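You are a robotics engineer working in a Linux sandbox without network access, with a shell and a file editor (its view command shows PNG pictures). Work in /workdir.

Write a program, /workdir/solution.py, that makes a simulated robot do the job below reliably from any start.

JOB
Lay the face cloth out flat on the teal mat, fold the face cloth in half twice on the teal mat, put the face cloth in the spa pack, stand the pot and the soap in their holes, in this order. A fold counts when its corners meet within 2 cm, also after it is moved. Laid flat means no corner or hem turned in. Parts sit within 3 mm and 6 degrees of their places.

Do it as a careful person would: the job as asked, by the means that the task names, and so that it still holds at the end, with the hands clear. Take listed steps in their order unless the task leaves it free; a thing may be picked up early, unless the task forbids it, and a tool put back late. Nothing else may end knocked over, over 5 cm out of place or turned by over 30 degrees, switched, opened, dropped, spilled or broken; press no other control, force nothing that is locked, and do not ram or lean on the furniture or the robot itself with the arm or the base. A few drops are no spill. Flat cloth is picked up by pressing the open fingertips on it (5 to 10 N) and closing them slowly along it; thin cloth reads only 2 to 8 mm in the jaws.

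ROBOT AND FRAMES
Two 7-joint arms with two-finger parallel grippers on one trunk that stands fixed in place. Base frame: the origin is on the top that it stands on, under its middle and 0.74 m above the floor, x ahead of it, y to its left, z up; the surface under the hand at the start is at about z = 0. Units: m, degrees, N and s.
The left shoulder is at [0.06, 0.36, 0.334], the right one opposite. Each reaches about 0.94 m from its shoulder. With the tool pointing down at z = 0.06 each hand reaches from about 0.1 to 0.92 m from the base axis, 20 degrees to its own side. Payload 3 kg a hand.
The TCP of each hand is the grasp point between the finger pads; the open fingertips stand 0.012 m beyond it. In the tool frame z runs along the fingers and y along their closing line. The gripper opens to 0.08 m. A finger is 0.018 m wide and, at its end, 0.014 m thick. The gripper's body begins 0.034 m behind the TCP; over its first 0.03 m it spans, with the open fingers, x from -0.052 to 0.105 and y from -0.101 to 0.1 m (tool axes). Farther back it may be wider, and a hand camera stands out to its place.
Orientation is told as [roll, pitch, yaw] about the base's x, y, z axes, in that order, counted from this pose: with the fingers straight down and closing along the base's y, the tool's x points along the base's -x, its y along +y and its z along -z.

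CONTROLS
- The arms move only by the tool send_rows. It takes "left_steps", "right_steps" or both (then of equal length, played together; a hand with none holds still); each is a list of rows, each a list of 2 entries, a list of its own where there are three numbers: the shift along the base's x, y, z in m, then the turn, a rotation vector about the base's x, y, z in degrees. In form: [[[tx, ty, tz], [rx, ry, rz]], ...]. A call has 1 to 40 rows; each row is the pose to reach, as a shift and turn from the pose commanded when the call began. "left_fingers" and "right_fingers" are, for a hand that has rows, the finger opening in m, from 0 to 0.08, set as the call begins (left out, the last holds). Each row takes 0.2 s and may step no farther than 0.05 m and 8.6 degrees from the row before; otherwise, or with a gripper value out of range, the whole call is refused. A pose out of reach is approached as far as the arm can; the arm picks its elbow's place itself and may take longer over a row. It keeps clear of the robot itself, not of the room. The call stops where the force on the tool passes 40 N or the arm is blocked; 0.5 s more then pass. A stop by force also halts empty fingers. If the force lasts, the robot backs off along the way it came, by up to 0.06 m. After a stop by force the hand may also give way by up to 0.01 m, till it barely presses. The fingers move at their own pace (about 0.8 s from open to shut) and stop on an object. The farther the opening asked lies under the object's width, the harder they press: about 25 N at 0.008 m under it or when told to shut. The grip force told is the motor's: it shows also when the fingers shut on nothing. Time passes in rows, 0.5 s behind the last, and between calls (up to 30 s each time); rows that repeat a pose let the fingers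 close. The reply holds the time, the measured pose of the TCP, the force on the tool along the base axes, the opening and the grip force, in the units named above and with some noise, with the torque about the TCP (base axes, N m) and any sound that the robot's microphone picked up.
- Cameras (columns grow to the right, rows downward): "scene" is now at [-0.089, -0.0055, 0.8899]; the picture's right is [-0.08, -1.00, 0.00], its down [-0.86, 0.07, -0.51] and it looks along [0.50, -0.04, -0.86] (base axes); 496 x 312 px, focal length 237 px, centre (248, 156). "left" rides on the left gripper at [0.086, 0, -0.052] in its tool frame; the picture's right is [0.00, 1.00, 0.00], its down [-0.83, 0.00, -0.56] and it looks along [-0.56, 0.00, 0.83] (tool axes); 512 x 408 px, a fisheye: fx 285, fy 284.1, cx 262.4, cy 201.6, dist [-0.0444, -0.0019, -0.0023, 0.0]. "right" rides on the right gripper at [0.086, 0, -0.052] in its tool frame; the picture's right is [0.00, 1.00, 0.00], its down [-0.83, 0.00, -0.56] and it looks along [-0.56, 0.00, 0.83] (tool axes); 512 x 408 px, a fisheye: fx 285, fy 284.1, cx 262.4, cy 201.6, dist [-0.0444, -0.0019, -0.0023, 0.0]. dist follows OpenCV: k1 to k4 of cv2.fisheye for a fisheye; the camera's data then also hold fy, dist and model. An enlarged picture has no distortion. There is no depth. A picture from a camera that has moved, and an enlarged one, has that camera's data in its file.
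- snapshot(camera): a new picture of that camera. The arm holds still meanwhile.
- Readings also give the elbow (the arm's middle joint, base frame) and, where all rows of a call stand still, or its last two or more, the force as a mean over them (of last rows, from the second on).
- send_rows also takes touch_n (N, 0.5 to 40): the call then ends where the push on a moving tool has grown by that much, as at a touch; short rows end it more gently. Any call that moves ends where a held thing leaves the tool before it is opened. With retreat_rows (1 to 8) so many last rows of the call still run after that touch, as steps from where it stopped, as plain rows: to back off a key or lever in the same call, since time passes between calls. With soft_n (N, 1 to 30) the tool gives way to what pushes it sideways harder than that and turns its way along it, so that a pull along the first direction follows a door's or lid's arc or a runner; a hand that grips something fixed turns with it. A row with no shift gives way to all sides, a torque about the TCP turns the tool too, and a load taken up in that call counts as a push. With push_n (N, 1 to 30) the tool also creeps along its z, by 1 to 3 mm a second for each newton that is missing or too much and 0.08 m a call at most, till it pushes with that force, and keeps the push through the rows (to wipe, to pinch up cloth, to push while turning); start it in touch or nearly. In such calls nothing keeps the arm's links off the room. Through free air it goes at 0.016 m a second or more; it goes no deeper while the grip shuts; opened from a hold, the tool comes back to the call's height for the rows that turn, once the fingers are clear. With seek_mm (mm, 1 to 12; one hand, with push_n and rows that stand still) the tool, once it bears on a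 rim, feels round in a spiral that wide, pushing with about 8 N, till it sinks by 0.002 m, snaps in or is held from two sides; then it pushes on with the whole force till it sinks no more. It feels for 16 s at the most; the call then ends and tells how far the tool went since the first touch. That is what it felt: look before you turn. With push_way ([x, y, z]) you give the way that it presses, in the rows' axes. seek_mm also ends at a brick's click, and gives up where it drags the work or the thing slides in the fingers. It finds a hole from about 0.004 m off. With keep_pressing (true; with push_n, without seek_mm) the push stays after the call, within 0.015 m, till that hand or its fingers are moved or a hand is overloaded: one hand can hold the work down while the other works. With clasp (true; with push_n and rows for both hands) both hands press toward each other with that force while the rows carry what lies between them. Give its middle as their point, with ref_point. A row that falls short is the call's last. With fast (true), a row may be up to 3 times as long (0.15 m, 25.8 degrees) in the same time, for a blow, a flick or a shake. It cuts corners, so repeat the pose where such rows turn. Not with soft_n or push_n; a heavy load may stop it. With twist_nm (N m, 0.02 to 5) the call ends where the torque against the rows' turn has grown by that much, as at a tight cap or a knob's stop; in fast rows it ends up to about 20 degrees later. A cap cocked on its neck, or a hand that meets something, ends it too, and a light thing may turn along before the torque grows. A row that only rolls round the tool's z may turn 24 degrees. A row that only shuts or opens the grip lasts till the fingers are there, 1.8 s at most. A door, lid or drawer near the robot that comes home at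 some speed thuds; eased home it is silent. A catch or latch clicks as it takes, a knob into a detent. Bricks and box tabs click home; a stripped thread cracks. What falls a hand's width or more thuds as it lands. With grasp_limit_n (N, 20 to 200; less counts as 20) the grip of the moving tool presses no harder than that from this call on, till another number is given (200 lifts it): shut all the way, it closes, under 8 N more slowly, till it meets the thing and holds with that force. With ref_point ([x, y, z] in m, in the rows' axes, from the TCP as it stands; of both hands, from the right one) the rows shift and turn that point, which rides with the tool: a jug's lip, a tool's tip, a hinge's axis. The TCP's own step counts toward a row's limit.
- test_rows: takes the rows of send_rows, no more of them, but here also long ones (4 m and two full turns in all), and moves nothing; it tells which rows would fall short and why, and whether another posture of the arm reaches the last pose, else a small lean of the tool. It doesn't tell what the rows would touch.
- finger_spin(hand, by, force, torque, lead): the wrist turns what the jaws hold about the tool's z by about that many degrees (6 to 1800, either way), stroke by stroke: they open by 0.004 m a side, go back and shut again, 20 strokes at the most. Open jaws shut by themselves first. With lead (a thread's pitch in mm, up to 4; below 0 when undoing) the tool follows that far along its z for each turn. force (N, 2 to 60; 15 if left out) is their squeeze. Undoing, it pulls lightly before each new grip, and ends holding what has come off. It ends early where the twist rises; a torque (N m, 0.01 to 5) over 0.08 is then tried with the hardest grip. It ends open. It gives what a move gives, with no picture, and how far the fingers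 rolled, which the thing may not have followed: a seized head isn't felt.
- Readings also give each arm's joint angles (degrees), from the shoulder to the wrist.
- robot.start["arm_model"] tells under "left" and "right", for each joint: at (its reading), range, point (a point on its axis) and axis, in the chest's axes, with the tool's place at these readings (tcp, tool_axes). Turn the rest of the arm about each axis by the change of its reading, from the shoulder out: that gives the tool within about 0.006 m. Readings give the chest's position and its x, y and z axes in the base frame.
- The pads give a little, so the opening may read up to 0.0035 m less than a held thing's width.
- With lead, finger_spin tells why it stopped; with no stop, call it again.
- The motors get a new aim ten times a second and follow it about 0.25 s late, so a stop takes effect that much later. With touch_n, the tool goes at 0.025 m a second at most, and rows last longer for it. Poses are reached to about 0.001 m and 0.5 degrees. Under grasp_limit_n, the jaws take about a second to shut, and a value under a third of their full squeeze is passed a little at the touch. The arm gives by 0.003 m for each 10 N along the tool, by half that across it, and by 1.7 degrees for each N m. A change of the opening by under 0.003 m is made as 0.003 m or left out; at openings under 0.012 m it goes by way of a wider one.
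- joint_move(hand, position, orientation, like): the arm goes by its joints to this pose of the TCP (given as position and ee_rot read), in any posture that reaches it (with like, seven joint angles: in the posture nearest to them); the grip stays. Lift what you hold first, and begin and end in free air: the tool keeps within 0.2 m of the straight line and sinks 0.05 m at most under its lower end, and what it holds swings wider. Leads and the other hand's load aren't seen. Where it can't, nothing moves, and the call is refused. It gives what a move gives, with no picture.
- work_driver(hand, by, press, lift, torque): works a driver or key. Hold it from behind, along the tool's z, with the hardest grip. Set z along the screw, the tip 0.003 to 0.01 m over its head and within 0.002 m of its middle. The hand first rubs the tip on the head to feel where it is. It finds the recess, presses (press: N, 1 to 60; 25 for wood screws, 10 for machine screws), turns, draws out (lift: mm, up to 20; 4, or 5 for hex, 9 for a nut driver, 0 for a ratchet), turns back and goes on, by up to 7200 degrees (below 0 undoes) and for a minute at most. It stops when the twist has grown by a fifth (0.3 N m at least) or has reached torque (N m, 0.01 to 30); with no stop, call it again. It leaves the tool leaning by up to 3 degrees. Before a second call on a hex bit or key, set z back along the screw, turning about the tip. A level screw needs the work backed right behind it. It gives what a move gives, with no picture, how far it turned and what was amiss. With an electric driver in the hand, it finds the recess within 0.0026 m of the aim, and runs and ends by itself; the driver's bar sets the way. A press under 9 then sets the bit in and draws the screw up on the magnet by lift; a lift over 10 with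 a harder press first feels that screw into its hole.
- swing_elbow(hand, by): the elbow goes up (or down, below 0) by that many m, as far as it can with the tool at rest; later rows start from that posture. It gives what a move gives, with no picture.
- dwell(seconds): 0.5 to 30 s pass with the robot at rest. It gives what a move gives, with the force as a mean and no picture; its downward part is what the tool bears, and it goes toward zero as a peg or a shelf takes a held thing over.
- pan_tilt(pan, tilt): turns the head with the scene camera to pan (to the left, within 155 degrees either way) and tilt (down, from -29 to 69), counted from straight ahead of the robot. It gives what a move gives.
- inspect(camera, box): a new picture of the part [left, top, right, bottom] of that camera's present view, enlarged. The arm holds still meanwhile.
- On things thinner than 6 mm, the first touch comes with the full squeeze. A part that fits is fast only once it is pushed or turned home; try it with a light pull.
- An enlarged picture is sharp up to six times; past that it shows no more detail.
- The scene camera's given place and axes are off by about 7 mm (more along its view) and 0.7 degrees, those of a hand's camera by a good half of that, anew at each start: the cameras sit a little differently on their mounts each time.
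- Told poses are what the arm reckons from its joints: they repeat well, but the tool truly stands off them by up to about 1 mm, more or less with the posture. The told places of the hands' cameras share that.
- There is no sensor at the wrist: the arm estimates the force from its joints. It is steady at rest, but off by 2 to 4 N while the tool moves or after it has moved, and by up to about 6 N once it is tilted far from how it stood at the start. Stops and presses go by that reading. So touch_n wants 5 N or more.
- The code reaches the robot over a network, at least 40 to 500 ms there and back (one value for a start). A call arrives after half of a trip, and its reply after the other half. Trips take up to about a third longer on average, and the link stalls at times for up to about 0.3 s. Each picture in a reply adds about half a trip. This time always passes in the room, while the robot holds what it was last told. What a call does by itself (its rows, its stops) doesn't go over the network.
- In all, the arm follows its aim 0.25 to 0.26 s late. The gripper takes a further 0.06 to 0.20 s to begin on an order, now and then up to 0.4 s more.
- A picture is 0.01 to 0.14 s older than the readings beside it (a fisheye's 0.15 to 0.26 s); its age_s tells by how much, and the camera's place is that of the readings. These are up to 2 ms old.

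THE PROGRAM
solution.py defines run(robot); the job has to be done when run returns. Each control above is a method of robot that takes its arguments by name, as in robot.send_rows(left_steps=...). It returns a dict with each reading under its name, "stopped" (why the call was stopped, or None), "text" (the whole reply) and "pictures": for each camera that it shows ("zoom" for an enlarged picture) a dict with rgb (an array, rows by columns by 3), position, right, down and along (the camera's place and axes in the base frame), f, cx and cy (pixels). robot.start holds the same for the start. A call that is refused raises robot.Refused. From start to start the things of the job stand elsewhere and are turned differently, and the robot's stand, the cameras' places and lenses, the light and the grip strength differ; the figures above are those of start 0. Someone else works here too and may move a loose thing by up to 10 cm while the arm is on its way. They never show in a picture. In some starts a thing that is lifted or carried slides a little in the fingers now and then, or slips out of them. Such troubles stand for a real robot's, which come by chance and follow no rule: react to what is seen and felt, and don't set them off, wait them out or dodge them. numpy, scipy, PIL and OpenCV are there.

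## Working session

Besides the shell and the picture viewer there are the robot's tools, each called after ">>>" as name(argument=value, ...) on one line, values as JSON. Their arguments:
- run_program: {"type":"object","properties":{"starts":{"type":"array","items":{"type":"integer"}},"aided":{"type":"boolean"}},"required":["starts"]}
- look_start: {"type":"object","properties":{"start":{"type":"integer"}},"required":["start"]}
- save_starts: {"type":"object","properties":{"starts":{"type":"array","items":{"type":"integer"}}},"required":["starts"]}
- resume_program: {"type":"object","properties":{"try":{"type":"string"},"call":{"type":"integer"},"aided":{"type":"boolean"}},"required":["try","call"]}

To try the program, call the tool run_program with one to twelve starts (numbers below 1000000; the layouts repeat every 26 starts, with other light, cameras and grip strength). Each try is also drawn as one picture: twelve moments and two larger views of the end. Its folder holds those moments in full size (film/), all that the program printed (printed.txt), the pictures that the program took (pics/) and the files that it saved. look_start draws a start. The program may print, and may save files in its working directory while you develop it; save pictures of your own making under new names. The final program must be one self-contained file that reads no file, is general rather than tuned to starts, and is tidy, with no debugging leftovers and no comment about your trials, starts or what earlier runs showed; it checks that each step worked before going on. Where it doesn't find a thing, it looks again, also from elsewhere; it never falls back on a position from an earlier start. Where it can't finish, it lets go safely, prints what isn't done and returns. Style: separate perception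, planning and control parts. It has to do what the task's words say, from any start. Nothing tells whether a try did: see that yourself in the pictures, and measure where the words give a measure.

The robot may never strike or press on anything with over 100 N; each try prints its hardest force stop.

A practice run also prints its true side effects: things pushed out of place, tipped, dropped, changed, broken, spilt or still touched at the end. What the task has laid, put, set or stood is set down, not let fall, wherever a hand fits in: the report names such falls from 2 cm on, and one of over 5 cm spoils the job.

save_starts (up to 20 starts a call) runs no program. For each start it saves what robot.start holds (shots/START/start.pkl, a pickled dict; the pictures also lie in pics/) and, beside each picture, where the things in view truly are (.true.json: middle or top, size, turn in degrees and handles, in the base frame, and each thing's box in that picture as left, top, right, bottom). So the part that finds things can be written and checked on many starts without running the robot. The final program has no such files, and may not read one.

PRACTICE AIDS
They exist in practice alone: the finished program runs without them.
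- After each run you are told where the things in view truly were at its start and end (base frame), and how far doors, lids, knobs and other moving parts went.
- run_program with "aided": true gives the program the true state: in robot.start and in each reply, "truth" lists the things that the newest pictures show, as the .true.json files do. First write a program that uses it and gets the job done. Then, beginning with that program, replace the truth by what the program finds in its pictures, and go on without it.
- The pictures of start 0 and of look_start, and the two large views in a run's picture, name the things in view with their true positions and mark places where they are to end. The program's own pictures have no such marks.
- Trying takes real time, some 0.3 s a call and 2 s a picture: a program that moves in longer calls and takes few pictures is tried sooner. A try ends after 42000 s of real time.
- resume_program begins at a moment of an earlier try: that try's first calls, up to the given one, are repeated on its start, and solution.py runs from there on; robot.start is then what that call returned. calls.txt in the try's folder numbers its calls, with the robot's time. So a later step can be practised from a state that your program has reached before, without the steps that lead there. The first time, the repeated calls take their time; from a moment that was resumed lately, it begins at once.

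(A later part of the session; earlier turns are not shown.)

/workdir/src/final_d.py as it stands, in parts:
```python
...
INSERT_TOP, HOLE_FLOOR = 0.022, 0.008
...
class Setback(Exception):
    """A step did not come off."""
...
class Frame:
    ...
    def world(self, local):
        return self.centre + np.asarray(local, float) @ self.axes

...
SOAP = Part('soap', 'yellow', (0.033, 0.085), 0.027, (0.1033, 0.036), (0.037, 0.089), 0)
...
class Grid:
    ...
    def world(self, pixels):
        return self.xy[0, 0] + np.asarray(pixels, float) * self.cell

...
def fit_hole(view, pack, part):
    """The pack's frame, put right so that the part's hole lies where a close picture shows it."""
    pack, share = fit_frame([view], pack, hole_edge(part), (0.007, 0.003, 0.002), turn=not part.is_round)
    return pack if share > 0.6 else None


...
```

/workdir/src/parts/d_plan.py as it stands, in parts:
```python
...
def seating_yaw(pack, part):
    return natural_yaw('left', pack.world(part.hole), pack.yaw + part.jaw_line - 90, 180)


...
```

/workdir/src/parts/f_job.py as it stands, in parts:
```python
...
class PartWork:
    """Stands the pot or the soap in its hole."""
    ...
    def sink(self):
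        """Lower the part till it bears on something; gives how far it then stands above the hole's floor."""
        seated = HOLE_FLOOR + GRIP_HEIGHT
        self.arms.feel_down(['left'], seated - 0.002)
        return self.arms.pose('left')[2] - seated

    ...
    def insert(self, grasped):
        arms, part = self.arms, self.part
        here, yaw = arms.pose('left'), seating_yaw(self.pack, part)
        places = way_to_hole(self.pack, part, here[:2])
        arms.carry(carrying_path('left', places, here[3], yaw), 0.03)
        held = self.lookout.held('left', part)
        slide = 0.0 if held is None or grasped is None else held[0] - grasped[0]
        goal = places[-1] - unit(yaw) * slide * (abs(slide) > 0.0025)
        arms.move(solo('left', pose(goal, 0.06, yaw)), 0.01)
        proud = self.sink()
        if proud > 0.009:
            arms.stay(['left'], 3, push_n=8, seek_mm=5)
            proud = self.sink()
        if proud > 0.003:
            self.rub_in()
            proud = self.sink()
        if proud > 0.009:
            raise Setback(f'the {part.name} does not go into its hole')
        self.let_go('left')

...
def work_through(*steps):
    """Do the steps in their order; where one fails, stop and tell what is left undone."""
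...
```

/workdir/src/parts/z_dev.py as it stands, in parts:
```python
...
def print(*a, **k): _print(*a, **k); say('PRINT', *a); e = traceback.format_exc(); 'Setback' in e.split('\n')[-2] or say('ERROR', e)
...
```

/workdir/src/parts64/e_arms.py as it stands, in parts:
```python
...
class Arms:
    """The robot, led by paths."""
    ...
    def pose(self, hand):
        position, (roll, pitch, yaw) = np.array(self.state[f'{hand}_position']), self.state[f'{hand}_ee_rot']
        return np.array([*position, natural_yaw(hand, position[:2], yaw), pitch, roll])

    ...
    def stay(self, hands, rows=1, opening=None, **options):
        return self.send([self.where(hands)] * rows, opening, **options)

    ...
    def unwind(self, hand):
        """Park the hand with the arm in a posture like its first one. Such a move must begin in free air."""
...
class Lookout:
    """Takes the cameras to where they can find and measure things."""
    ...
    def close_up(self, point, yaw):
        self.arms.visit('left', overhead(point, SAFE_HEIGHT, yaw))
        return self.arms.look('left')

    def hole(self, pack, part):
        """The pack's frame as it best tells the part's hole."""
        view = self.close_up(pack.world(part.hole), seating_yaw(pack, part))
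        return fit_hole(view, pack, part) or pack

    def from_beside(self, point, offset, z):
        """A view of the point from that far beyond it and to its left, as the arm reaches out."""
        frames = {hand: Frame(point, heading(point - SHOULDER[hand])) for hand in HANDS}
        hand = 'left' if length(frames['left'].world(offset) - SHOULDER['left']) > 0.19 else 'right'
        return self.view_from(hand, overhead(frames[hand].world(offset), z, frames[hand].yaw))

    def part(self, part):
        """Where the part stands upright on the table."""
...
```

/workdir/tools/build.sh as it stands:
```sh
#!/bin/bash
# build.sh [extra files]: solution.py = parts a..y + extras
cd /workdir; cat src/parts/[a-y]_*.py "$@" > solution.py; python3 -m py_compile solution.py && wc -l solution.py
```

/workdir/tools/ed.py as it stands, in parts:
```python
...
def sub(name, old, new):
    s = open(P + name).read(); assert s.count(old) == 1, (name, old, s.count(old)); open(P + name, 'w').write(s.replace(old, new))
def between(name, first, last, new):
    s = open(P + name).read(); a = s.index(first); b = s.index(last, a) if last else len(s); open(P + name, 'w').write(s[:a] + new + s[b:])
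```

>>> run_program(starts=[2,210,236,21,1009,240,214,12,246,5,239,243], aided=true)

```text
start 2: the program ran to its end; ended at 126 s after 100 calls; force stops 0; side effects: none; picture: runs/067_start2/film.png
truly, at the start (base frame, m): face cloth middle [0.415, -0.277, 0.018], its own corners [[0.288, -0.312, 0.016], [0.457, -0.397, 0.007], [0.533, -0.265, 0.007], [0.367, -0.152, 0.011]], 40% lying open; teal mat top [0.5, -0.06, 0.0], turned 90.0 degrees; spa pack top [0.545, 0.489, 0.004], turned -81.0 degrees; spa pack middle [0.551, 0.451, 0.018], turned -81.0 degrees; night cream pot middle [0.418, 0.243, 0.016], turned 101.0 degrees; boxed soap middle [0.347, 0.32, 0.014], turned -52.0 degrees; face cloth tray middle [0.416, -0.276, 0.02], turned 64.0 degrees
truly, at the end (base frame, m): face cloth middle [0.415, -0.277, 0.018], its own corners [[0.288, -0.312, 0.016], [0.457, -0.397, 0.007], [0.533, -0.265, 0.007], [0.367, -0.152, 0.011]], 40% lying open; teal mat top [0.5, -0.06, 0.0], turned 90.0 degrees; spa pack top [0.546, 0.489, 0.004], turned -80.0 degrees; spa pack middle [0.553, 0.451, 0.018], turned -80.0 degrees; night cream pot middle [0.519, 0.342, 0.024], turned 102.0 degrees; boxed soap middle [0.604, 0.355, 0.022], turned -80.0 degrees; face cloth tray middle [0.416, -0.276, 0.02], turned 64.0 degrees

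start 210: the program ran to its end; ended at 157 s after 98 calls; force stops 0; side effects: none; picture: runs/067_start210/film.png
truly, at the start (base frame, m): face cloth middle [0.415, -0.277, 0.018], its own corners [[0.288, -0.312, 0.016], [0.457, -0.396, 0.007], [0.533, -0.265, 0.007], [0.367, -0.152, 0.011]], 40% lying open; teal mat top [0.5, -0.06, 0.0], turned 90.0 degrees; spa pack top [0.544, 0.489, 0.004], turned -81.0 degrees; spa pack middle [0.551, 0.452, 0.018], turned -81.0 degrees; night cream pot middle [0.418, 0.243, 0.016], turned 101.0 degrees; boxed soap middle [0.347, 0.32, 0.014], turned -52.0 degrees; face cloth tray middle [0.416, -0.276, 0.02], turned 64.0 degrees
truly, at the end (base frame, m): face cloth middle [0.415, -0.277, 0.018], its own corners [[0.288, -0.312, 0.016], [0.457, -0.396, 0.007], [0.533, -0.265, 0.007], [0.367, -0.152, 0.011]], 40% lying open; teal mat top [0.5, -0.06, 0.0], turned 90.0 degrees; spa pack top [0.546, 0.489, 0.004], turned -80.0 degrees; spa pack middle [0.553, 0.452, 0.018], turned -80.0 degrees; night cream pot middle [0.52, 0.342, 0.024], turned 102.0 degrees; boxed soap middle [0.605, 0.357, 0.022], turned -80.0 degrees; face cloth tray middle [0.416, -0.276, 0.02], turned 64.0 degrees

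start 236: the program ran to its end; ended at 136 s after 103 calls; force stops 0; side effects: none; picture: runs/067_start236/film.png
truly, at the start (base frame, m): face cloth middle [0.415, -0.277, 0.018], its own corners [[0.288, -0.312, 0.016], [0.457, -0.396, 0.007], [0.533, -0.265, 0.007], [0.367, -0.152, 0.011]], 40% lying open; teal mat top [0.5, -0.06, 0.0], turned 90.0 degrees; spa pack top [0.544, 0.489, 0.004], turned -81.0 degrees; spa pack middle [0.551, 0.452, 0.018], turned -81.0 degrees; night cream pot middle [0.418, 0.243, 0.016], turned 101.0 degrees; boxed soap middle [0.347, 0.32, 0.014], turned -52.0 degrees; face cloth tray middle [0.416, -0.276, 0.02], turned 64.0 degrees
truly, at the end (base frame, m): face cloth middle [0.415, -0.277, 0.018], its own corners [[0.288, -0.312, 0.016], [0.457, -0.396, 0.007], [0.533, -0.265, 0.007], [0.367, -0.152, 0.011]], 40% lying open; teal mat top [0.5, -0.06, 0.0], turned 90.0 degrees; spa pack top [0.547, 0.489, 0.004], turned -81.0 degrees; spa pack middle [0.554, 0.452, 0.018], turned -81.0 degrees; night cream pot middle [0.518, 0.342, 0.024], turned 102.0 degrees; boxed soap middle [0.605, 0.356, 0.022], turned -81.0 degrees; face cloth tray middle [0.416, -0.276, 0.02], turned 64.0 degrees

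start 21: the program ran to its end; ended at 226 s after 155 calls; force stops 2, the hardest at 40 N; side effects: none; picture: runs/067_start21/film.png
truly, at the start (base frame, m): face cloth middle [0.474, -0.235, 0.018], its own corners [[0.447, -0.364, 0.016], [0.6, -0.252, 0.007], [0.517, -0.125, 0.007], [0.341, -0.221, 0.011]], 40% lying open; teal mat top [0.5, -0.01, 0.0], turned 90.0 degrees; spa pack top [0.55, 0.468, 0.004], turned -91.0 degrees; spa pack middle [0.55, 0.43, 0.018], turned -91.0 degrees; night cream pot middle [0.391, 0.3, 0.016], turned 91.0 degrees; boxed soap middle [0.33, 0.345, 0.014], turned -172.0 degrees; face cloth tray middle [0.474, -0.234, 0.02], turned 126.0 degrees
truly, at the end (base frame, m): face cloth middle [0.474, -0.235, 0.018], its own corners [[0.447, -0.364, 0.016], [0.6, -0.252, 0.007], [0.517, -0.125, 0.007], [0.341, -0.221, 0.011]], 40% lying open; teal mat top [0.5, -0.01, 0.0], turned 90.0 degrees; spa pack top [0.623, 0.437, 0.004], turned -90.0 degrees; spa pack middle [0.623, 0.399, 0.018], turned -90.0 degrees; night cream pot middle [0.571, 0.296, 0.024], turned 106.0 degrees; boxed soap middle [0.658, 0.296, 0.022], turned -91.0 degrees; face cloth tray middle [0.474, -0.234, 0.02], turned 126.0 degrees

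start 1009: the program ran to its end; ended at 129 s after 96 calls; force stops 0; side effects: none; picture: runs/067_start1009/film.png
truly, at the start (base frame, m): face cloth middle [0.474, -0.235, 0.018], its own corners [[0.447, -0.364, 0.016], [0.6, -0.252, 0.007], [0.517, -0.125, 0.007], [0.341, -0.221, 0.011]], 40% lying open; teal mat top [0.5, -0.01, 0.0], turned 90.0 degrees; spa pack top [0.55, 0.468, 0.004], turned -91.0 degrees; spa pack middle [0.55, 0.43, 0.018], turned -91.0 degrees; night cream pot middle [0.391, 0.3, 0.016], turned 91.0 degrees; boxed soap middle [0.33, 0.345, 0.014], turned -172.0 degrees; face cloth tray middle [0.474, -0.234, 0.02], turned 126.0 degrees
truly, at the end (base frame, m): face cloth middle [0.474, -0.235, 0.018], its own corners [[0.447, -0.364, 0.016], [0.6, -0.252, 0.007], [0.517, -0.125, 0.007], [0.341, -0.221, 0.011]], 40% lying open; teal mat top [0.5, -0.01, 0.0], turned 90.0 degrees; spa pack top [0.55, 0.468, 0.004], turned -91.0 degrees; spa pack middle [0.55, 0.43, 0.018], turned -91.0 degrees; night cream pot middle [0.496, 0.328, 0.024], turned 52.0 degrees; boxed soap middle [0.584, 0.327, 0.022], turned -91.0 degrees; face cloth tray middle [0.474, -0.234, 0.02], turned 126.0 degrees

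start 240: the program ran to its end; ended at 219 s after 139 calls; force stops 0; side effects: none; picture: runs/067_start240/film.png
truly, at the start (base frame, m): face cloth middle [0.281, -0.318, 0.018], its own corners [[0.19, -0.414, 0.016], [0.379, -0.398, 0.007], [0.375, -0.247, 0.007], [0.175, -0.237, 0.011]], 40% lying open; teal mat top [0.5, -0.01, 0.0], turned 90.0 degrees; spa pack top [0.559, 0.308, 0.004], turned 80.0 degrees; spa pack middle [0.565, 0.345, 0.018], turned 80.0 degrees; night cream pot middle [0.371, 0.248, 0.016], turned 94.0 degrees; boxed soap middle [0.33, 0.356, 0.014], turned 54.0 degrees
truly, at the end (base frame, m): face cloth middle [0.281, -0.318, 0.018], its own corners [[0.19, -0.414, 0.016], [0.379, -0.398, 0.007], [0.375, -0.247, 0.007], [0.175, -0.237, 0.011]], 40% lying open; teal mat top [0.5, -0.01, 0.0], turned 90.0 degrees; spa pack top [0.554, 0.311, 0.004], turned 80.0 degrees; spa pack middle [0.561, 0.349, 0.018], turned 80.0 degrees; night cream pot middle [0.63, 0.441, 0.024], turned 93.0 degrees; boxed soap middle [0.544, 0.457, 0.022], turned 80.0 degrees; face cloth tray middle [0.281, -0.317, 0.02], turned 95.0 degrees

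start 214: the program ran to its end; ended at 129 s after 100 calls; force stops 0; side effects: none; picture: runs/067_start214/film.png
truly, at the start (base frame, m): face cloth middle [0.281, -0.318, 0.018], its own corners [[0.19, -0.414, 0.016], [0.379, -0.398, 0.007], [0.375, -0.247, 0.007], [0.175, -0.237, 0.011]], 40% lying open; teal mat top [0.5, -0.01, 0.0], turned 90.0 degrees; spa pack top [0.559, 0.308, 0.004], turned 80.0 degrees; spa pack middle [0.565, 0.345, 0.018], turned 80.0 degrees; night cream pot middle [0.371, 0.248, 0.016], turned 94.0 degrees; boxed soap middle [0.33, 0.356, 0.014], turned 54.0 degrees
truly, at the end (base frame, m): face cloth middle [0.281, -0.318, 0.018], its own corners [[0.19, -0.414, 0.016], [0.379, -0.398, 0.007], [0.375, -0.247, 0.007], [0.175, -0.237, 0.011]], 40% lying open; teal mat top [0.5, -0.01, 0.0], turned 90.0 degrees; spa pack top [0.563, 0.308, 0.004], turned 80.0 degrees; spa pack middle [0.569, 0.345, 0.018], turned 80.0 degrees; night cream pot middle [0.639, 0.438, 0.024], turned 93.0 degrees; boxed soap middle [0.553, 0.453, 0.022], turned 80.0 degrees; face cloth tray middle [0.281, -0.317, 0.02], turned 95.0 degrees

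start 12: the program ran to its end; ended at 272 s after 171 calls; force stops 0; side effects: none; picture: runs/067_start12/film.png
truly, at the start (base frame, m): face cloth middle [0.36, -0.246, 0.018], its own corners [[0.232, -0.279, 0.016], [0.4, -0.366, 0.007], [0.478, -0.236, 0.007], [0.314, -0.12, 0.011]], 40% lying open; teal mat top [0.5, -0.01, 0.0], turned 90.0 degrees; spa pack top [0.584, 0.301, 0.004], turned 94.0 degrees; spa pack middle [0.581, 0.339, 0.018], turned 94.0 degrees; night cream pot middle [0.381, 0.289, 0.016], turned 117.0 degrees; boxed soap middle [0.33, 0.363, 0.014], turned 68.0 degrees; face cloth tray middle [0.361, -0.245, 0.02], turned 63.0 degrees
truly, at the end (base frame, m): face cloth middle [0.36, -0.246, 0.018], its own corners [[0.232, -0.279, 0.016], [0.4, -0.366, 0.007], [0.478, -0.236, 0.007], [0.314, -0.12, 0.011]], 40% lying open; teal mat top [0.5, -0.01, 0.0], turned 90.0 degrees; spa pack top [0.584, 0.301, 0.004], turned 94.0 degrees; spa pack middle [0.581, 0.339, 0.018], turned 94.0 degrees; night cream pot middle [0.627, 0.446, 0.024], turned 169.0 degrees; boxed soap middle [0.539, 0.44, 0.022], turned 95.0 degrees; face cloth tray middle [0.361, -0.245, 0.02], turned 63.0 degrees

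start 246: the program ran to its end; ended at 193 s after 140 calls; force stops 0; side effects: none; picture: runs/067_start246/film.png
truly, at the start (base frame, m): face cloth middle [0.36, -0.246, 0.018], its own corners [[0.232, -0.279, 0.016], [0.4, -0.366, 0.007], [0.478, -0.236, 0.007], [0.314, -0.12, 0.011]], 40% lying open; teal mat top [0.5, -0.01, 0.0], turned 90.0 degrees; spa pack top [0.584, 0.301, 0.004], turned 94.0 degrees; spa pack middle [0.581, 0.339, 0.018], turned 94.0 degrees; night cream pot middle [0.381, 0.289, 0.016], turned 117.0 degrees; boxed soap middle [0.33, 0.363, 0.014], turned 68.0 degrees; face cloth tray middle [0.361, -0.245, 0.02], turned 63.0 degrees
truly, at the end (base frame, m): face cloth middle [0.36, -0.246, 0.018], its own corners [[0.232, -0.279, 0.016], [0.4, -0.366, 0.007], [0.478, -0.236, 0.007], [0.314, -0.12, 0.011]], 40% lying open; teal mat top [0.5, -0.01, 0.0], turned 90.0 degrees; spa pack top [0.584, 0.301, 0.004], turned 94.0 degrees; spa pack middle [0.582, 0.339, 0.018], turned 94.0 degrees; night cream pot middle [0.626, 0.446, 0.024], turned 117.0 degrees; boxed soap middle [0.539, 0.44, 0.022], turned 94.0 degrees; face cloth tray middle [0.361, -0.245, 0.02], turned 63.0 degrees

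start 5: the program ran to its end; ended at 132 s after 96 calls; force stops 0; side effects: none; picture: runs/067_start5/film.png
truly, at the start (base frame, m): face cloth middle [0.379, -0.3, 0.018], its own corners [[0.293, -0.4, 0.016], [0.481, -0.376, 0.007], [0.471, -0.225, 0.007], [0.27, -0.223, 0.011]], 39% lying open; teal mat top [0.5, -0.01, 0.0], turned 90.0 degrees; spa pack top [0.577, 0.413, 0.004], turned -99.0 degrees; spa pack middle [0.571, 0.375, 0.018], turned -99.0 degrees; night cream pot middle [0.387, 0.277, 0.016], turned 86.0 degrees; boxed soap middle [0.338, 0.359, 0.014], turned -166.0 degrees; face cloth tray middle [0.38, -0.299, 0.02], turned 97.0 degrees
truly, at the end (base frame, m): face cloth middle [0.379, -0.3, 0.018], its own corners [[0.293, -0.4, 0.016], [0.481, -0.376, 0.007], [0.471, -0.225, 0.007], [0.27, -0.223, 0.011]], 39% lying open; teal mat top [0.5, -0.01, 0.0], turned 90.0 degrees; spa pack top [0.577, 0.413, 0.004], turned -99.0 degrees; spa pack middle [0.572, 0.375, 0.018], turned -99.0 degrees; night cream pot middle [0.505, 0.281, 0.024], turned 86.0 degrees; boxed soap middle [0.59, 0.269, 0.022], turned -99.0 degrees; face cloth tray middle [0.38, -0.299, 0.02], turned 97.0 degrees

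start 239: the program ran to its end; ended at 224 s after 140 calls; force stops 0; side effects: none; picture: runs/067_start239/film.png
truly, at the start (base frame, m): face cloth middle [0.379, -0.3, 0.018], its own corners [[0.293, -0.4, 0.016], [0.481, -0.376, 0.007], [0.471, -0.225, 0.007], [0.27, -0.223, 0.011]], 39% lying open; teal mat top [0.5, -0.01, 0.0], turned 90.0 degrees; spa pack top [0.577, 0.413, 0.004], turned -99.0 degrees; spa pack middle [0.571, 0.375, 0.018], turned -99.0 degrees; night cream pot middle [0.387, 0.277, 0.016], turned 86.0 degrees; boxed soap middle [0.338, 0.359, 0.014], turned -166.0 degrees; face cloth tray middle [0.38, -0.299, 0.02], turned 97.0 degrees
truly, at the end (base frame, m): face cloth middle [0.379, -0.3, 0.018], its own corners [[0.293, -0.4, 0.016], [0.481, -0.376, 0.007], [0.471, -0.225, 0.007], [0.27, -0.223, 0.011]], 39% lying open; teal mat top [0.5, -0.01, 0.0], turned 90.0 degrees; spa pack top [0.58, 0.411, 0.004], turned -99.0 degrees; spa pack middle [0.574, 0.374, 0.018], turned -99.0 degrees; night cream pot middle [0.506, 0.28, 0.024], turned 86.0 degrees; boxed soap middle [0.591, 0.267, 0.022], turned -99.0 degrees; face cloth tray middle [0.38, -0.299, 0.02], turned 97.0 degrees

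start 243: the program ran to its end; ended at 240 s after 149 calls; force stops 0; side effects: none; picture: runs/067_start243/film.png
truly, at the start (base frame, m): face cloth middle [0.339, -0.248, 0.018], its own corners [[0.259, -0.352, 0.016], [0.445, -0.317, 0.007], [0.426, -0.167, 0.007], [0.226, -0.177, 0.011]], 40% lying open; teal mat top [0.5, -0.01, 0.0], turned 90.0 degrees; spa pack top [0.577, 0.302, 0.004], turned 93.0 degrees; spa pack middle [0.575, 0.34, 0.018], turned 93.0 degrees; night cream pot middle [0.405, 0.259, 0.016], turned 93.0 degrees; boxed soap middle [0.331, 0.392, 0.014], turned -48.0 degrees; face cloth tray middle [0.34, -0.246, 0.02], turned 101.0 degrees
truly, at the end (base frame, m): face cloth middle [0.339, -0.248, 0.018], its own corners [[0.259, -0.352, 0.016], [0.445, -0.317, 0.007], [0.426, -0.167, 0.007], [0.226, -0.177, 0.011]], 40% lying open; teal mat top [0.5, -0.01, 0.0], turned 90.0 degrees; spa pack top [0.578, 0.301, 0.004], turned 93.0 degrees; spa pack middle [0.576, 0.339, 0.018], turned 93.0 degrees; night cream pot middle [0.623, 0.445, 0.024], turned 94.0 degrees; boxed soap middle [0.535, 0.439, 0.022], turned -87.0 degrees; face cloth tray middle [0.34, -0.246, 0.02], turned 101.0 degrees
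```

```bash
cd /workdir && cut -c1-230 runs/067_start21/log.txt; for d in runs/067_*; do n=${d##*start}; echo "$d L$((n%26)) jm=$(grep -c joint_move $d/calls.txt) nudge=$(grep -c '>> nudge' $d/log.txt) mat=$(grep -c '>> set_on_mat' $d/log.txt) right=$(grep -c 'carried r' $d/log.txt) reach=$(grep -c 'SETBACK a pose' $d/log.txt) setbacks=$(grep -c SETBACK $d/log.txt) seated=$(grep -c 'RES seated .* True' $d/log.txt) $(cat $d/printed.txt)"; done
```

```text
   0    0.0 setbacks 0
   0    0.0 >> survey
  13   14.1 mat [501.0, -10.4] 0.1 z0.0 {'name': 'teal mat', 'top': [0.5, -0.01, 0.0], 'size': [0.39, 0.39], 'yaw': 90.0}
  18   26.4 pack [550.3, 430.6] 269.2 z0.0 TRUE [550, 430] -91.0 tilt 0 foot 0.0
  25   32.7 soap [330.4, 344.1] 8.4 z0.0 TRUE [330, 345] -172.0 tilt 0 foot 0.0
  32   39.4 pot [391.2, 300.6] 0.0 z0.0 TRUE [391, 300] 91.0 tilt 0 foot 0.0
  35   43.6 hole [550.3, 430.6] 269.2 z0.0 same TRUE [612, 400] -91.0 tilt 0 foot 0.0
  36   43.6 >> pick
  43   53.1 felt False 28.0 torque [-0.12, -0.09, 0.01]
  44   55.3 grasped [392, 299, 28] w33.5
  46   56.5 held [-2.1  0.9] tcp [391.9, 299.3, 28.0, -50.6] TRUE [391, 300] 91.0 tilt 0 foot 0.0
  46   56.5 >> insert
  47   59.7 carried l w33.5 g18
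  49   60.8 held [-2.9  0.5] tcp [497.6, 328.0, 73.2, -91.0] TRUE [497, 329] 51.0 tilt 0 foot 0.045
  51   62.9 felt True 61.5 torque [0.2, -0.08, -0.04]
  52   76.8    TXT send_rows the left tool went since the first touch: [-0.0016, -0.0037, -0.0137]
  52   76.8    TXT send_rows stopped in row 3 (left hand): the force on the tool passed its limit at 40 N (the readings are from after the stop); the commanded pose is now the measured one
  53   77.9 felt True 47.9 torque [0.01, 0.01, 0.0]
  54   78.8    TXT send_rows stopped in row 2 (left hand): the force on the tool passed its limit at 40 N (the readings are from after the stop); the commanded pose is now the measured one
  54   78.8 SETBACK stopped in row 2 (left hand): the force on the tool passed its limit at 40 N (the readings are from after the stop); the commanded pose is now the measured one
  54   78.8 >> set_on_mat
  55   83.6 carried l w34.3 g20
  56   87.8 left at [422, 70, 26] [-39.   0.  -0.] w34.3
  58   91.0 >> unwind
  66  100.8 pack [623.3, 399.7] 270.0 z0.0 TRUE [623, 400] -90.0 tilt 0 foot 0.0
  75  110.9 RES lie pot [421, 73, 17] tilt 4 lean 118 TRUE ([420, 72, 16], 0, [0.0, 0.032])
  81  120.5 soap [330.3, 344.2] 8.5 z0.0 TRUE [330, 345] -172.0 tilt 0 foot 0.0
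  87  128.0 pot [421.2, 71.9] -45.0 z0.0 TRUE [420, 72] 107.0 tilt 0 foot 0.0
  90  132.1 hole [622.7, 400.2] 270.0 z0.0  TRUE [623, 400] -90.0 tilt 0 foot 0.0
  91  132.1 >> pick
  98  141.2 felt False 27.2 torque [0.08, -0.06, -0.11]
  99  143.3 grasped [421, 72, 27] w33.5
 101  144.4 held [-1.   0.6] tcp [420.9, 72.4, 27.2, -89.9] TRUE [421, 72] 107.0 tilt 0 foot 0.0
 101  144.4 >> insert
 102  148.0 carried l w33.5 g18
 104  149.1 held [-1.   1.1] tcp [571.4, 296.4, 73.6, -90.0] TRUE [571, 296] 107.0 tilt 1 foot 0.046
 106  153.0 felt True 35.3 torque [-0.11, 0.09, -0.07]
 106  153.0 left at [571, 296, 35] [-90.   0.   0.] w33.5
 108  155.4 >> is_seated
 113  162.6 felt True 52.5 torque [0.09, 0.02, -0.01]
 114  163.6 RES seated pot True TRUE [571, 296] 107.0 tilt 0 foot 0.008 [ 0.7 -0.4]
 117  168.6 pack [623.0, 399.9] 269.9 z0.0 TRUE [623, 400] -90.0 tilt 0 foot 0.0
 123  175.0 soap [330.5, 344.5] 8.4 z0.0 TRUE [330, 345] -172.0 tilt 0 foot 0.0
 126  178.7 hole [621.6, 400.0] 269.9 z0.0  TRUE [623, 400] -90.0 tilt 0 foot 0.0
 127  178.7 >> pick
 134  191.3 felt False 27.3 torque [-0.13, 0.06, -0.07]
 135  193.5 grasped [331, 344, 27] w32.7
 137  194.6 held [1.  0.8] tcp [331.3, 344.3, 27.3, -81.2] TRUE [331, 345] -171.0 tilt 0 foot 0.0
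 137  194.6 >> insert
 138  200.1 carried l w32.7 g19
 140  201.2 held [ 0.5 -0.3] tcp [657.5, 297.1, 74.5, -0.2] TRUE [657, 297] -90.0 tilt 0 foot 0.047
 142  204.3 felt True 48.3 torque [-0.07, -0.04, -0.02]
 143  207.2    TXT send_rows the left tool went since the first touch: [0.0017, -0.001, -0.0059]
 143  207.2    TXT send_rows stopped in row 3 (left hand): it sank and bears again, or is held from two sides; the commanded pose is now the measured one
 144  208.3 felt True 42.2 torque [0.08, 0.05, -0.11]
 145  210.5 rubbed
 146  211.9 felt True 34.8 torque [-0.09, -0.11, 0.0]
 146  211.9 left at [658, 296, 35] [-1.  2.  0.] w32.7
 148  214.4 >> is_seated
 153  221.8 felt True 47.4 torque [0.05, 0.12, -0.05]
 154  222.8 RES seated soap True TRUE [658, 296] -91.0 tilt 0 foot 0.008 [-0.3 -1. ]
 155  225.6 END real 244 s
runs/067_start1009 L21 jm=0 nudge=0 mat=0 right=0 reach=0 setbacks=0 seated=2 
runs/067_start12 L12 jm=1 nudge=0 mat=1 right=0 reach=0 setbacks=1 seated=2 
runs/067_start2 L2 jm=0 nudge=0 mat=0 right=0 reach=0 setbacks=0 seated=2 
runs/067_start21 L21 jm=1 nudge=0 mat=1 right=0 reach=0 setbacks=1 seated=2 
runs/067_start210 L2 jm=0 nudge=0 mat=0 right=0 reach=0 setbacks=0 seated=2 
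runs/067_start214 L6 jm=0 nudge=0 mat=0 right=0 reach=0 setbacks=0 seated=2 
runs/067_start236 L2 jm=0 nudge=0 mat=0 right=0 reach=0 setbacks=0 seated=2 
runs/067_start239 L5 jm=1 nudge=0 mat=0 right=0 reach=0 setbacks=1 seated=2 
runs/067_start240 L6 jm=0 nudge=0 mat=1 right=1 reach=0 setbacks=0 seated=2 
runs/067_start243 L9 jm=1 nudge=0 mat=0 right=0 reach=0 setbacks=1 seated=2 
runs/067_start246 L12 jm=1 nudge=0 mat=1 right=0 reach=0 setbacks=1 seated=2 
runs/067_start5 L5 jm=0 nudge=0 mat=0 right=0 reach=0 setbacks=0 seated=2 
```

View /workdir/runs/067_start21/film.png

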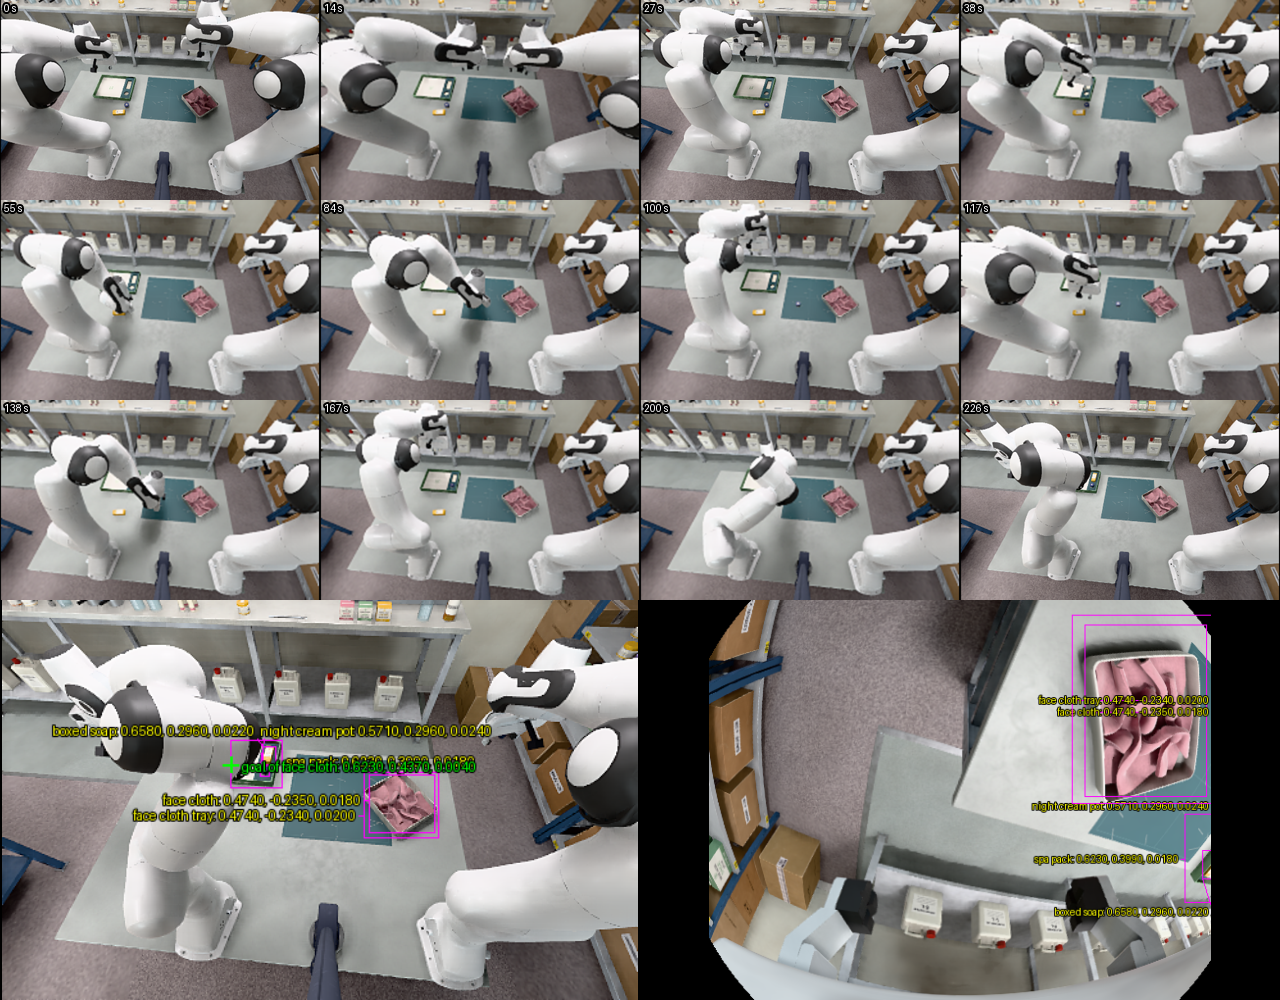

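```bash
cd /workdir && for n in 12 239 243 246; do echo == $n; cut -c1-200 runs/067_start$n/log.txt | grep -B5 -A3 SETBACK; done; echo == 240; cut -c1-200 runs/067_start240/log.txt | sed -n '/RES seated pot/,$p'; echo == 236;  cut -c1-200 runs/067_start236/log.txt | sed -n '/RES seated pot/,$p' | head -12; grep -n "def fit_hole" -A22 src/parts/b_see.py; echo; grep -c "hole .* same" runs/*/log.txt | grep -v ":0"; grep -h " hole " runs/*/log.txt | wc -l
```

```text
== 12
  43   59.1 felt False 27.1 torque [0.13, 0.12, 0.02]
  44   61.5 grasped [381, 290, 27] w33.8
  46   62.8 held [-0.6  0.3] tcp [381.0, 289.5, 27.2, -86.4] TRUE [381, 289] 117.0 tilt 0 foot 0.0
  46   62.8 >> insert
  47   68.2    TXT send_rows stopped in row 20 (left hand): the held thing left the tool; the commanded pose is now the measured one
  47   68.2 SETBACK stopped in row 20 (left hand): the held thing left the tool; the commanded pose is now the measured one
  47   68.2 left at [624, 491, 73] [-86.   0.  -0.] w14.2
  47   68.2 >> unwind
  52   76.9 pack [579.9, 337.1] 93.9 z0.0 TRUE [581, 338] 94.0 tilt 0 foot 0.0
== 239
  68  103.2 soap [337.6, 359.7] 13.6 z0.0 TRUE [338, 359] -166.0 tilt 0 foot 0.0
  71  107.2 hole [570.5, 375.8] 260.9 z0.0  TRUE [571, 375] -99.0 tilt 0 foot 0.0
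  73  110.8    TXT test_rows right hand would fall short: row 7, 8 (row 7: the arm is stretched; short by 0.107 m and 10.0 degrees; another posture of the arm reaches the last pose)
  74  110.8    TXT test_rows right hand would fall short: row 6, 7, 9, 10, 11 (row 6: joint 7 at its end (1 is at the shoulder); short by 0.008 m and 26.0 degrees; another posture of the arm reaches 
  75  110.8 >> pick
  81  123.6 SETBACK the soap has moved
  81  123.6 >> unwind
  86  133.9 pack [570.9, 375.9] 261.1 z0.0 TRUE [571, 375] -99.0 tilt 0 foot 0.0
 104  157.9 RES lie soap [388, 368, 14] tilt 5 lean 14 TRUE ([387, 367, 14], 0, [0.0, 0.027])
== 243
  18   29.9 pack [574.7, 340.3] 93.4 z0.0 TRUE [575, 340] 93.0 tilt 0 foot 0.0
  25   39.4 soap [330.4, 392.7] -47.6 z0.0 TRUE [331, 392] -48.0 tilt 0 foot 0.0
  32   48.5 pot [404.1, 259.5] 0.0 z0.0 TRUE [405, 259] 93.0 tilt 0 foot 0.0
  35   53.2 hole [576.0, 340.3] 93.4 z0.0  TRUE [575, 340] 93.0 tilt 0 foot 0.0
  36   53.2 >> pick
  42   62.2 SETBACK the pot has moved
  42   62.2 >> unwind
  47   70.7 pack [574.6, 340.1] 93.3 z0.0 TRUE [575, 340] 93.0 tilt 0 foot 0.0
  65   95.2 RES lie pot [348, 299, 19] tilt 12 lean 5 TRUE ([352, 298, 16], 0, [0.0, 0.032])
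== 246
  81  107.4 felt False 27.1 torque [-0.43, -0.1, -0.11]
  82  109.4 grasped [330, 362, 27] w32.8
  84  110.5 held [-0.1  0.1] tcp [330.1, 362.5, 26.6, -22.6] TRUE [330, 363] 68.0 tilt 0 foot 0.0
  84  110.5 >> set_on_mat
  85  112.4    TXT send_rows stopped in row 4 (right hand): the held thing left the tool; the commanded pose is now the measured one
  85  112.4 SETBACK stopped in row 4 (right hand): the held thing left the tool; the commanded pose is now the measured one
  85  112.4 left at [338, 332, 74] [-15.  -0.  -0.] w0.8
  87  114.8 >> unwind
  93  125.4 pack [580.4, 334.9] 94.0 z0.0 TRUE [582, 339] 94.0 tilt 0 foot 0.0
== 240
  59   84.8 RES seated pot True TRUE [634, 438] 93.0 tilt 0 foot 0.008 [ 0.3 -0.2]
  62   90.2 pack [564.7, 345.2] 80.3 z0.0 TRUE [565, 345] 80.0 tilt 0 foot 0.0
  68   97.2 soap [328.8, 357.3] 53.9 z0.0 TRUE [330, 356] 54.0 tilt 0 foot 0.0
  71  100.8 hole [565.7, 345.3] 80.2 z0.0  TRUE [565, 345] 80.0 tilt 0 foot 0.0
  73  104.4    TXT test_rows right hand would fall short: row 7, 8 (row 7: the arm would meet the other arm; short by 0.111 m and 15.0 degrees; another posture of the arm reaches the last pose)
  74  104.4 >> pick
  81  117.3 felt False 26.4 torque [-0.14, 0.05, 0.06]
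  82  119.9 grasped [329, 356, 27] w32.8
  84  121.1 held [ 0.3 -0.3] tcp [328.9, 356.1, 26.8, -36.6] TRUE [329, 356] 54.0 tilt 0 foot 0.001
  84  121.1 >> set_on_mat
  85  125.0 carried r w32.8 g20
  86  129.4 left at [420, 71, 26] [50.  0.  0.] w32.8
  92  141.1 pack [565.0, 345.2] 80.2 z0.0 TRUE [565, 345] 80.0 tilt 0 foot 0.0
 101  151.9 RES lie soap [420, 71, 16] tilt 8 lean -13 TRUE ([420, 71, 14], 0, [0.0, 0.027])
 107  163.3 soap [419.8, 71.4] -39.8 z0.0 TRUE [420, 71] 140.0 tilt 0 foot 0.0
 110  167.4 hole [565.4, 345.5] 80.3 z0.0  TRUE [565, 345] 80.0 tilt 0 foot 0.0
 111  167.4 >> pick
 118  178.8 felt False 27.2 torque [-0.22, 0.16, 0.02]
 119  181.2 grasped [420, 72, 27] w32.6
 121  182.4 held [-1.3  0.9] tcp [419.9, 72.2, 27.3, 50.2] TRUE [420, 72] 140.0 tilt 0 foot 0.0
 121  182.4 >> insert
 122  187.7 carried l w32.6 g20
 124  188.9 held [-3.2  1.1] tcp [547.0, 453.2, 73.7, -9.8] TRUE [546, 454] 80.0 tilt 0 foot 0.046
 126  192.3 felt True 48.8 torque [-0.16, 0.13, 0.13]
 127  200.2    TXT send_rows the left tool went since the first touch: [-0.0012, 0.002, -0.007]
 127  200.2    TXT send_rows stopped in row 3 (left hand): it sank and bears again, or is held from two sides; the commanded pose is now the measured one
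 128  201.4 felt True 41.6 torque [-0.19, -0.18, 0.02]
 129  203.8 rubbed
 130  205.1 felt True 39.8 torque [-0.28, 0.0, -0.08]
 130  205.1 left at [547, 456, 40] [-10.   4.  -0.] w32.8
 132  207.8 >> is_seated
 137  215.4 felt True 47.1 torque [-0.08, 0.06, 0.18]
 138  216.6 RES seated soap True TRUE [544, 457] 80.0 tilt 0 foot 0.008 [ 0.1 -0.5]
 139  218.9 END real 227 s
== 236
  59   73.9 RES seated pot True TRUE [516, 342] 102.0 tilt 0 foot 0.008 [-0.1 -0.2]
  62   78.6 pack [550.3, 451.8] 279.5 z0.0 TRUE [551, 452] -81.0 tilt 0 foot 0.0
  68   85.0 soap [346.2, 320.6] -52.2 z0.0 TRUE [347, 320] -52.0 tilt 0 foot 0.0
  71   88.4 hole [550.3, 452.6] 279.3 z0.0  TRUE [551, 452] -81.0 tilt 0 foot 0.0
  73   91.0    TXT test_rows right hand would fall short: row 6, 7 (row 6: the arm is stretched; short by 0.077 m and 3.0 degrees; another posture of the arm reaches the last pose)
  74   91.0    TXT test_rows right hand would fall short: row 6, 7, 8, 9 (row 6: the arm would meet the other arm; short by 0.024 m and 57.0 degrees; another posture of the arm reaches the last pose)
  75   91.0 >> pick
  82  103.3 felt False 26.9 torque [-0.02, -0.13, 0.06]
  83  105.6 grasped [346, 320, 27] w32.8
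  85  106.7 held [1.7 1. ] tcp [345.7, 319.9, 26.8, 37.6] TRUE [347, 320] -52.0 tilt 0 foot 0.0
  85  106.7 >> insert
  86  110.7 carried l w32.8 g18
308:def fit_hole(view, pack, part):
309-    """The pack's frame, put right so that the part's hole lies where a close picture shows it."""
310-    pack, share = fit_frame([view], pack, hole_edge(part), (0.007, 0.003, 0.002), turn=not part.is_round)
311-    return pack if share > 0.6 else None
312-
313-
314-def spot_part(view, part, z):
315-    """The part's rough frame, from the patches of its colour taken to lie at that height."""
316-    mask = view.mask(part.colour, TABLE, z)
317-    spread = cv2.dilate(mask.astype(np.uint8), np.ones((int(0.7 * max(part.size) / TABLE.cell),) * 2, np.uint8))
318-    count, labels = cv2.connectedComponents(spread)
319-    patches = sorted((TABLE.xy[mask & (labels == label)] for label in range(1, count)), key=len, reverse=True)
320-    for patch in patches:
321-        frame, size = enclosing_box(patch)
322-        if len(patch) * TABLE.cell ** 2 > 0.15 * np.prod(part.size) and size[0] < max(part.size) + 0.05:
323-            return Frame(frame.centre, frame.yaw - 90, z - part.height)
324-    return None
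325-
326-
327-def fit_part(views, part, frame, lift=False):
328-    """The frame of the upright part, and the share of its outline that fits."""
329-    if part.is_round:
330-        edge = Edge(part.outline(), part.height - LID, part.height, lambda view: view.blue - 0.5 * view.light)

runs/045_start345/log.txt:5
runs/048_start243/log.txt:1
runs/067_start21/log.txt:1
352
```

```bash
cd /workdir && python3 - <<'E'
import glob,re,collections
c=collections.Counter(); high=[]
for f in sorted(glob.glob('runs/0[3-6]*/log.txt')):
    L=open(f).read().split('\n')
    for i,l in enumerate(L):
        if '>> insert' in l:
            for m in L[i+1:i+8]:
                k=re.search(r'felt (\w+) ([\d.]+)',m)
                if k:
                    z=float(k[2]); c[int(z//2*2)]+=1
                    if z>52: high.append((f,z))
                    break
                if 'SETBACK' in m: break
print(sorted(c.items())); print(high)
E
PYTHONPATH=tools python3 - <<'E'
from ed import *
between('e_arms.py', '    def hole(self, pack, part):', '    def from_beside(', '''    def hole(self, pack, part):
        """The pack's frame as it best tells the part's hole. If the hole is not seen there, the pack is found anew."""
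        for _ in range(2):
            fitted = fit_hole(self.close_up(pack.world(part.hole), seating_yaw(pack, part)), pack, part)
            if fitted:
                return fitted
            pack = self.pack()
        return pack

''')
sub('f_job.py', '''        proud = self.sink()
        if proud > 0.009:
            arms.stay(['left'], 3, push_n=8, seek_mm=5)
''', '''        proud = self.sink()
        if proud > INSERT_TOP - HOLE_FLOOR + 0.007:
            raise Setback(f'the {part.name} meets something on the way to its hole')
        if proud > 0.009:
            arms.stay(['left'], 3, push_n=8, seek_mm=5)
''')
E
cat > src/x68.py <<'E'


def run(robot):
    arms = Arms(robot)
    robot.start['left_joint angles'] = [12.3, 0.5, 4.6, 131.4, -0.1, 48.1, 17.0]
    plain = arms.call
    def call(control, **arguments):
        reply = plain(control, **arguments)
        print(control, np.round(arms.pose('left'), 3), reply.get('stopped'), 'short' in reply['text'])
        return reply
    arms.call = call
    arms.unwind('left')
    arms.call = plain
    lookout = Lookout(arms)
    soap = PartWork(arms, lookout, SOAP)
    soap.setbacks = 1
    work_through(('find the mat', lookout.survey), ('stand the soap in its hole', soap.carry_out))
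    print('setbacks', soap.setbacks)
    work_through(('take the hands clear', arms.park))
E
tools/build.sh src/x68.py
```

```text
[(34, 74), (36, 8), (38, 3), (46, 6), (48, 32), (50, 4), (52, 3), (60, 1)]
[('runs/063_start238/log.txt', 53.2), ('runs/067_start2/log.txt', 53.0), ('runs/067_start21/log.txt', 61.5), ('runs/067_start246/log.txt', 53.2)]
2114 solution.py
```

>>> resume_program(try="064_start3018", call=510)

```text
start 3018: the program ran to its end; ended at 1104 s after 60 calls; force stops 0; side effects: spa tray was pushed out of place; picture: runs/068_start3018/film.png
truly, at the start (base frame, m): face cloth middle [0.415, -0.277, 0.018], its own corners [[0.288, -0.312, 0.016], [0.457, -0.396, 0.007], [0.533, -0.265, 0.007], [0.367, -0.152, 0.011]], 40% lying open; teal mat top [0.5, -0.06, 0.0], turned 90.0 degrees; spa pack top [0.544, 0.489, 0.004], turned -81.0 degrees; spa pack middle [0.551, 0.452, 0.018], turned -81.0 degrees; night cream pot middle [0.418, 0.243, 0.016], turned 101.0 degrees; boxed soap middle [0.347, 0.32, 0.014], turned -52.0 degrees; face cloth tray middle [0.416, -0.276, 0.02], turned 64.0 degrees
truly, at the end (base frame, m): face cloth middle [0.547, 0.492, 0.019], its own corners [[0.577, 0.591, 0.012], [0.585, 0.586, 0.02], [0.57, 0.578, 0.025], [0.587, 0.583, 0.007]], 26% lying open; teal mat top [0.5, -0.06, 0.0], turned 90.0 degrees; spa pack top [0.545, 0.489, 0.004], turned -80.0 degrees; spa pack middle [0.552, 0.452, 0.018], turned -80.0 degrees; night cream pot middle [0.518, 0.341, 0.024], turned 102.0 degrees; boxed soap middle [0.604, 0.356, 0.022], turned -81.0 degrees; face cloth tray middle [0.383, -0.365, 0.02], turned 63.0 degrees
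send_rows [ 0.347  0.32   0.065 37.2    0.     0.   ] None True
send_rows [ 0.476  0.304  0.2   37.2    0.     0.   ] None False
joint_move [ 0.44  0.62  0.29  0.1   0.   -0.1 ] None False
setbacks 1
```

>>> resume_program(try="064_start3037", call=385)

```text
start 3037: the program ran to its end; ended at 737 s after 62 calls; force stops 0; side effects: spa tray was pushed out of place; picture: runs/069_start3037/film.png
truly, at the start (base frame, m): face cloth middle [0.474, -0.235, 0.018], its own corners [[0.447, -0.364, 0.016], [0.6, -0.252, 0.007], [0.517, -0.125, 0.007], [0.341, -0.221, 0.011]], 40% lying open; teal mat top [0.5, -0.01, 0.0], turned 90.0 degrees; spa pack top [0.55, 0.468, 0.004], turned -91.0 degrees; spa pack middle [0.55, 0.43, 0.018], turned -91.0 degrees; night cream pot middle [0.391, 0.3, 0.016], turned 91.0 degrees; boxed soap middle [0.33, 0.345, 0.014], turned -172.0 degrees; face cloth tray middle [0.474, -0.234, 0.02], turned 126.0 degrees
truly, at the end (base frame, m): face cloth middle [0.539, 0.466, 0.022], its own corners [[0.583, 0.557, 0.012], [0.581, 0.537, 0.007], [0.58, 0.551, 0.027], [0.59, 0.554, 0.018]], 24% lying open; teal mat top [0.5, -0.01, 0.0], turned 90.0 degrees; spa pack top [0.549, 0.47, 0.004], turned -91.0 degrees; spa pack middle [0.549, 0.432, 0.018], turned -91.0 degrees; night cream pot middle [0.497, 0.33, 0.024], turned 53.0 degrees; boxed soap middle [0.583, 0.33, 0.022], turned -90.0 degrees; face cloth tray middle [0.529, -0.331, 0.02], turned 126.0 degrees
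send_rows [ 3.32e-01  3.33e-01  6.90e-02 -8.13e+01  5.10e+00  2.00e-01] None True
send_rows [  0.478   0.318   0.201 -81.3     4.9     0.   ] None False
joint_move [ 0.44  0.62  0.29 -0.1   0.    0.3 ] None False
setbacks 1
```

```bash
cd /workdir && tools/build.sh src/x59.py
```

```text
2111 solution.py
```

>>> resume_program(try="055_start1014", call=250)

```text
start 1014: the program ran to its end; ended at 473 s after 11 calls; force stops 0; side effects: none; picture: runs/070_start1014/film.png
truly, at the start (base frame, m): face cloth middle [0.298, -0.378, 0.018], its own corners [[0.174, -0.421, 0.016], [0.349, -0.494, 0.007], [0.415, -0.358, 0.007], [0.242, -0.256, 0.011]], 40% lying open; teal mat top [0.5, -0.11, 0.0], turned 90.0 degrees; spa pack top [0.576, 0.206, 0.004], turned 85.0 degrees; spa pack middle [0.579, 0.244, 0.018], turned 85.0 degrees; night cream pot middle [0.403, 0.186, 0.016], turned 102.0 degrees; boxed soap middle [0.375, 0.302, 0.014], turned 14.0 degrees; face cloth tray middle [0.3, -0.377, 0.02], turned 67.0 degrees
truly, at the end (base frame, m): face cloth middle [0.527, -0.135, 0.013], its own corners [[0.638, -0.08, 0.006], [0.627, -0.068, 0.009], [0.339, -0.097, 0.013], [0.5, -0.085, 0.003]], 37% lying open; teal mat top [0.5, -0.11, 0.0], turned 90.0 degrees; spa pack top [0.576, 0.206, 0.004], turned 85.0 degrees; spa pack middle [0.579, 0.244, 0.018], turned 85.0 degrees; night cream pot middle [0.403, 0.186, 0.016], turned 102.0 degrees; boxed soap middle [0.375, 0.302, 0.014], turned 14.0 degrees; face cloth tray middle [0.291, -0.406, 0.02], turned 67.0 degrees
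send_rows [ 4.39e-01 -5.30e-02  1.90e-02 -7.06e+01 -2.00e-01  0.00e+00] [ 5.100e-01 -2.480e-01  1.800e-02  1.091e+02 -1.000e-01 -6.000e-01] None False
send_rows [ 4.39e-01 -5.30e-02  1.90e-02 -7.06e+01 -2.00e-01  0.00e+00] [ 5.100e-01 -2.480e-01  1.800e-02  1.091e+02 -1.000e-01 -6.000e-01] None True
send_rows [ 4.39e-01 -5.30e-02  1.90e-02 -7.06e+01 -2.00e-01  0.00e+00] [ 5.100e-01 -2.480e-01  1.800e-02  1.091e+02 -1.000e-01 -6.000e-01] None True
send_rows [ 4.39e-01 -5.30e-02  1.90e-02 -7.06e+01 -2.00e-01  0.00e+00] [ 5.100e-01 -2.480e-01  1.800e-02  1.091e+02 -1.000e-01 -6.000e-01] None True
send_rows [ 4.38e-01  2.00e-02  2.00e-01 -7.07e+01 -4.00e-01  0.00e+00] [ 5.100e-01 -2.480e-01  1.800e-02  1.091e+02 -1.000e-01 -5.000e-01] None False
joint_move [ 0.44  0.62  0.29  0.3  -0.1   0.1 ] [ 5.100e-01 -2.480e-01  1.800e-02  1.091e+02 -1.000e-01 -6.000e-01] None False
send_rows [ 0.44  0.62  0.29 -0.5  -0.1   0.1 ] [ 5.100e-01 -2.480e-01  1.800e-02  1.091e+02 -1.000e-01 -6.000e-01] None False
send_rows [ 0.44   0.619  0.29  -0.4   -0.1    0.   ] [  0.648  -0.112   0.335 109.5     0.      0.4  ] None False
send_rows [ 0.44  0.62  0.29 -0.4  -0.1   0.1 ] [ 3.70e-01 -1.09e-01  5.00e-02  1.09e+02  1.00e-01  1.00e-01] None False
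send_rows [ 0.44  0.62  0.29 -0.4  -0.1   0.  ] [ 3.700e-01 -1.090e-01  5.000e-02  1.089e+02  1.000e-01  1.000e-01] None False
send_rows [ 0.44   0.619  0.29  -0.4   -0.1    0.1  ] [ 0.56 -0.48  0.29 20.3   0.2   0.  ] None False
```

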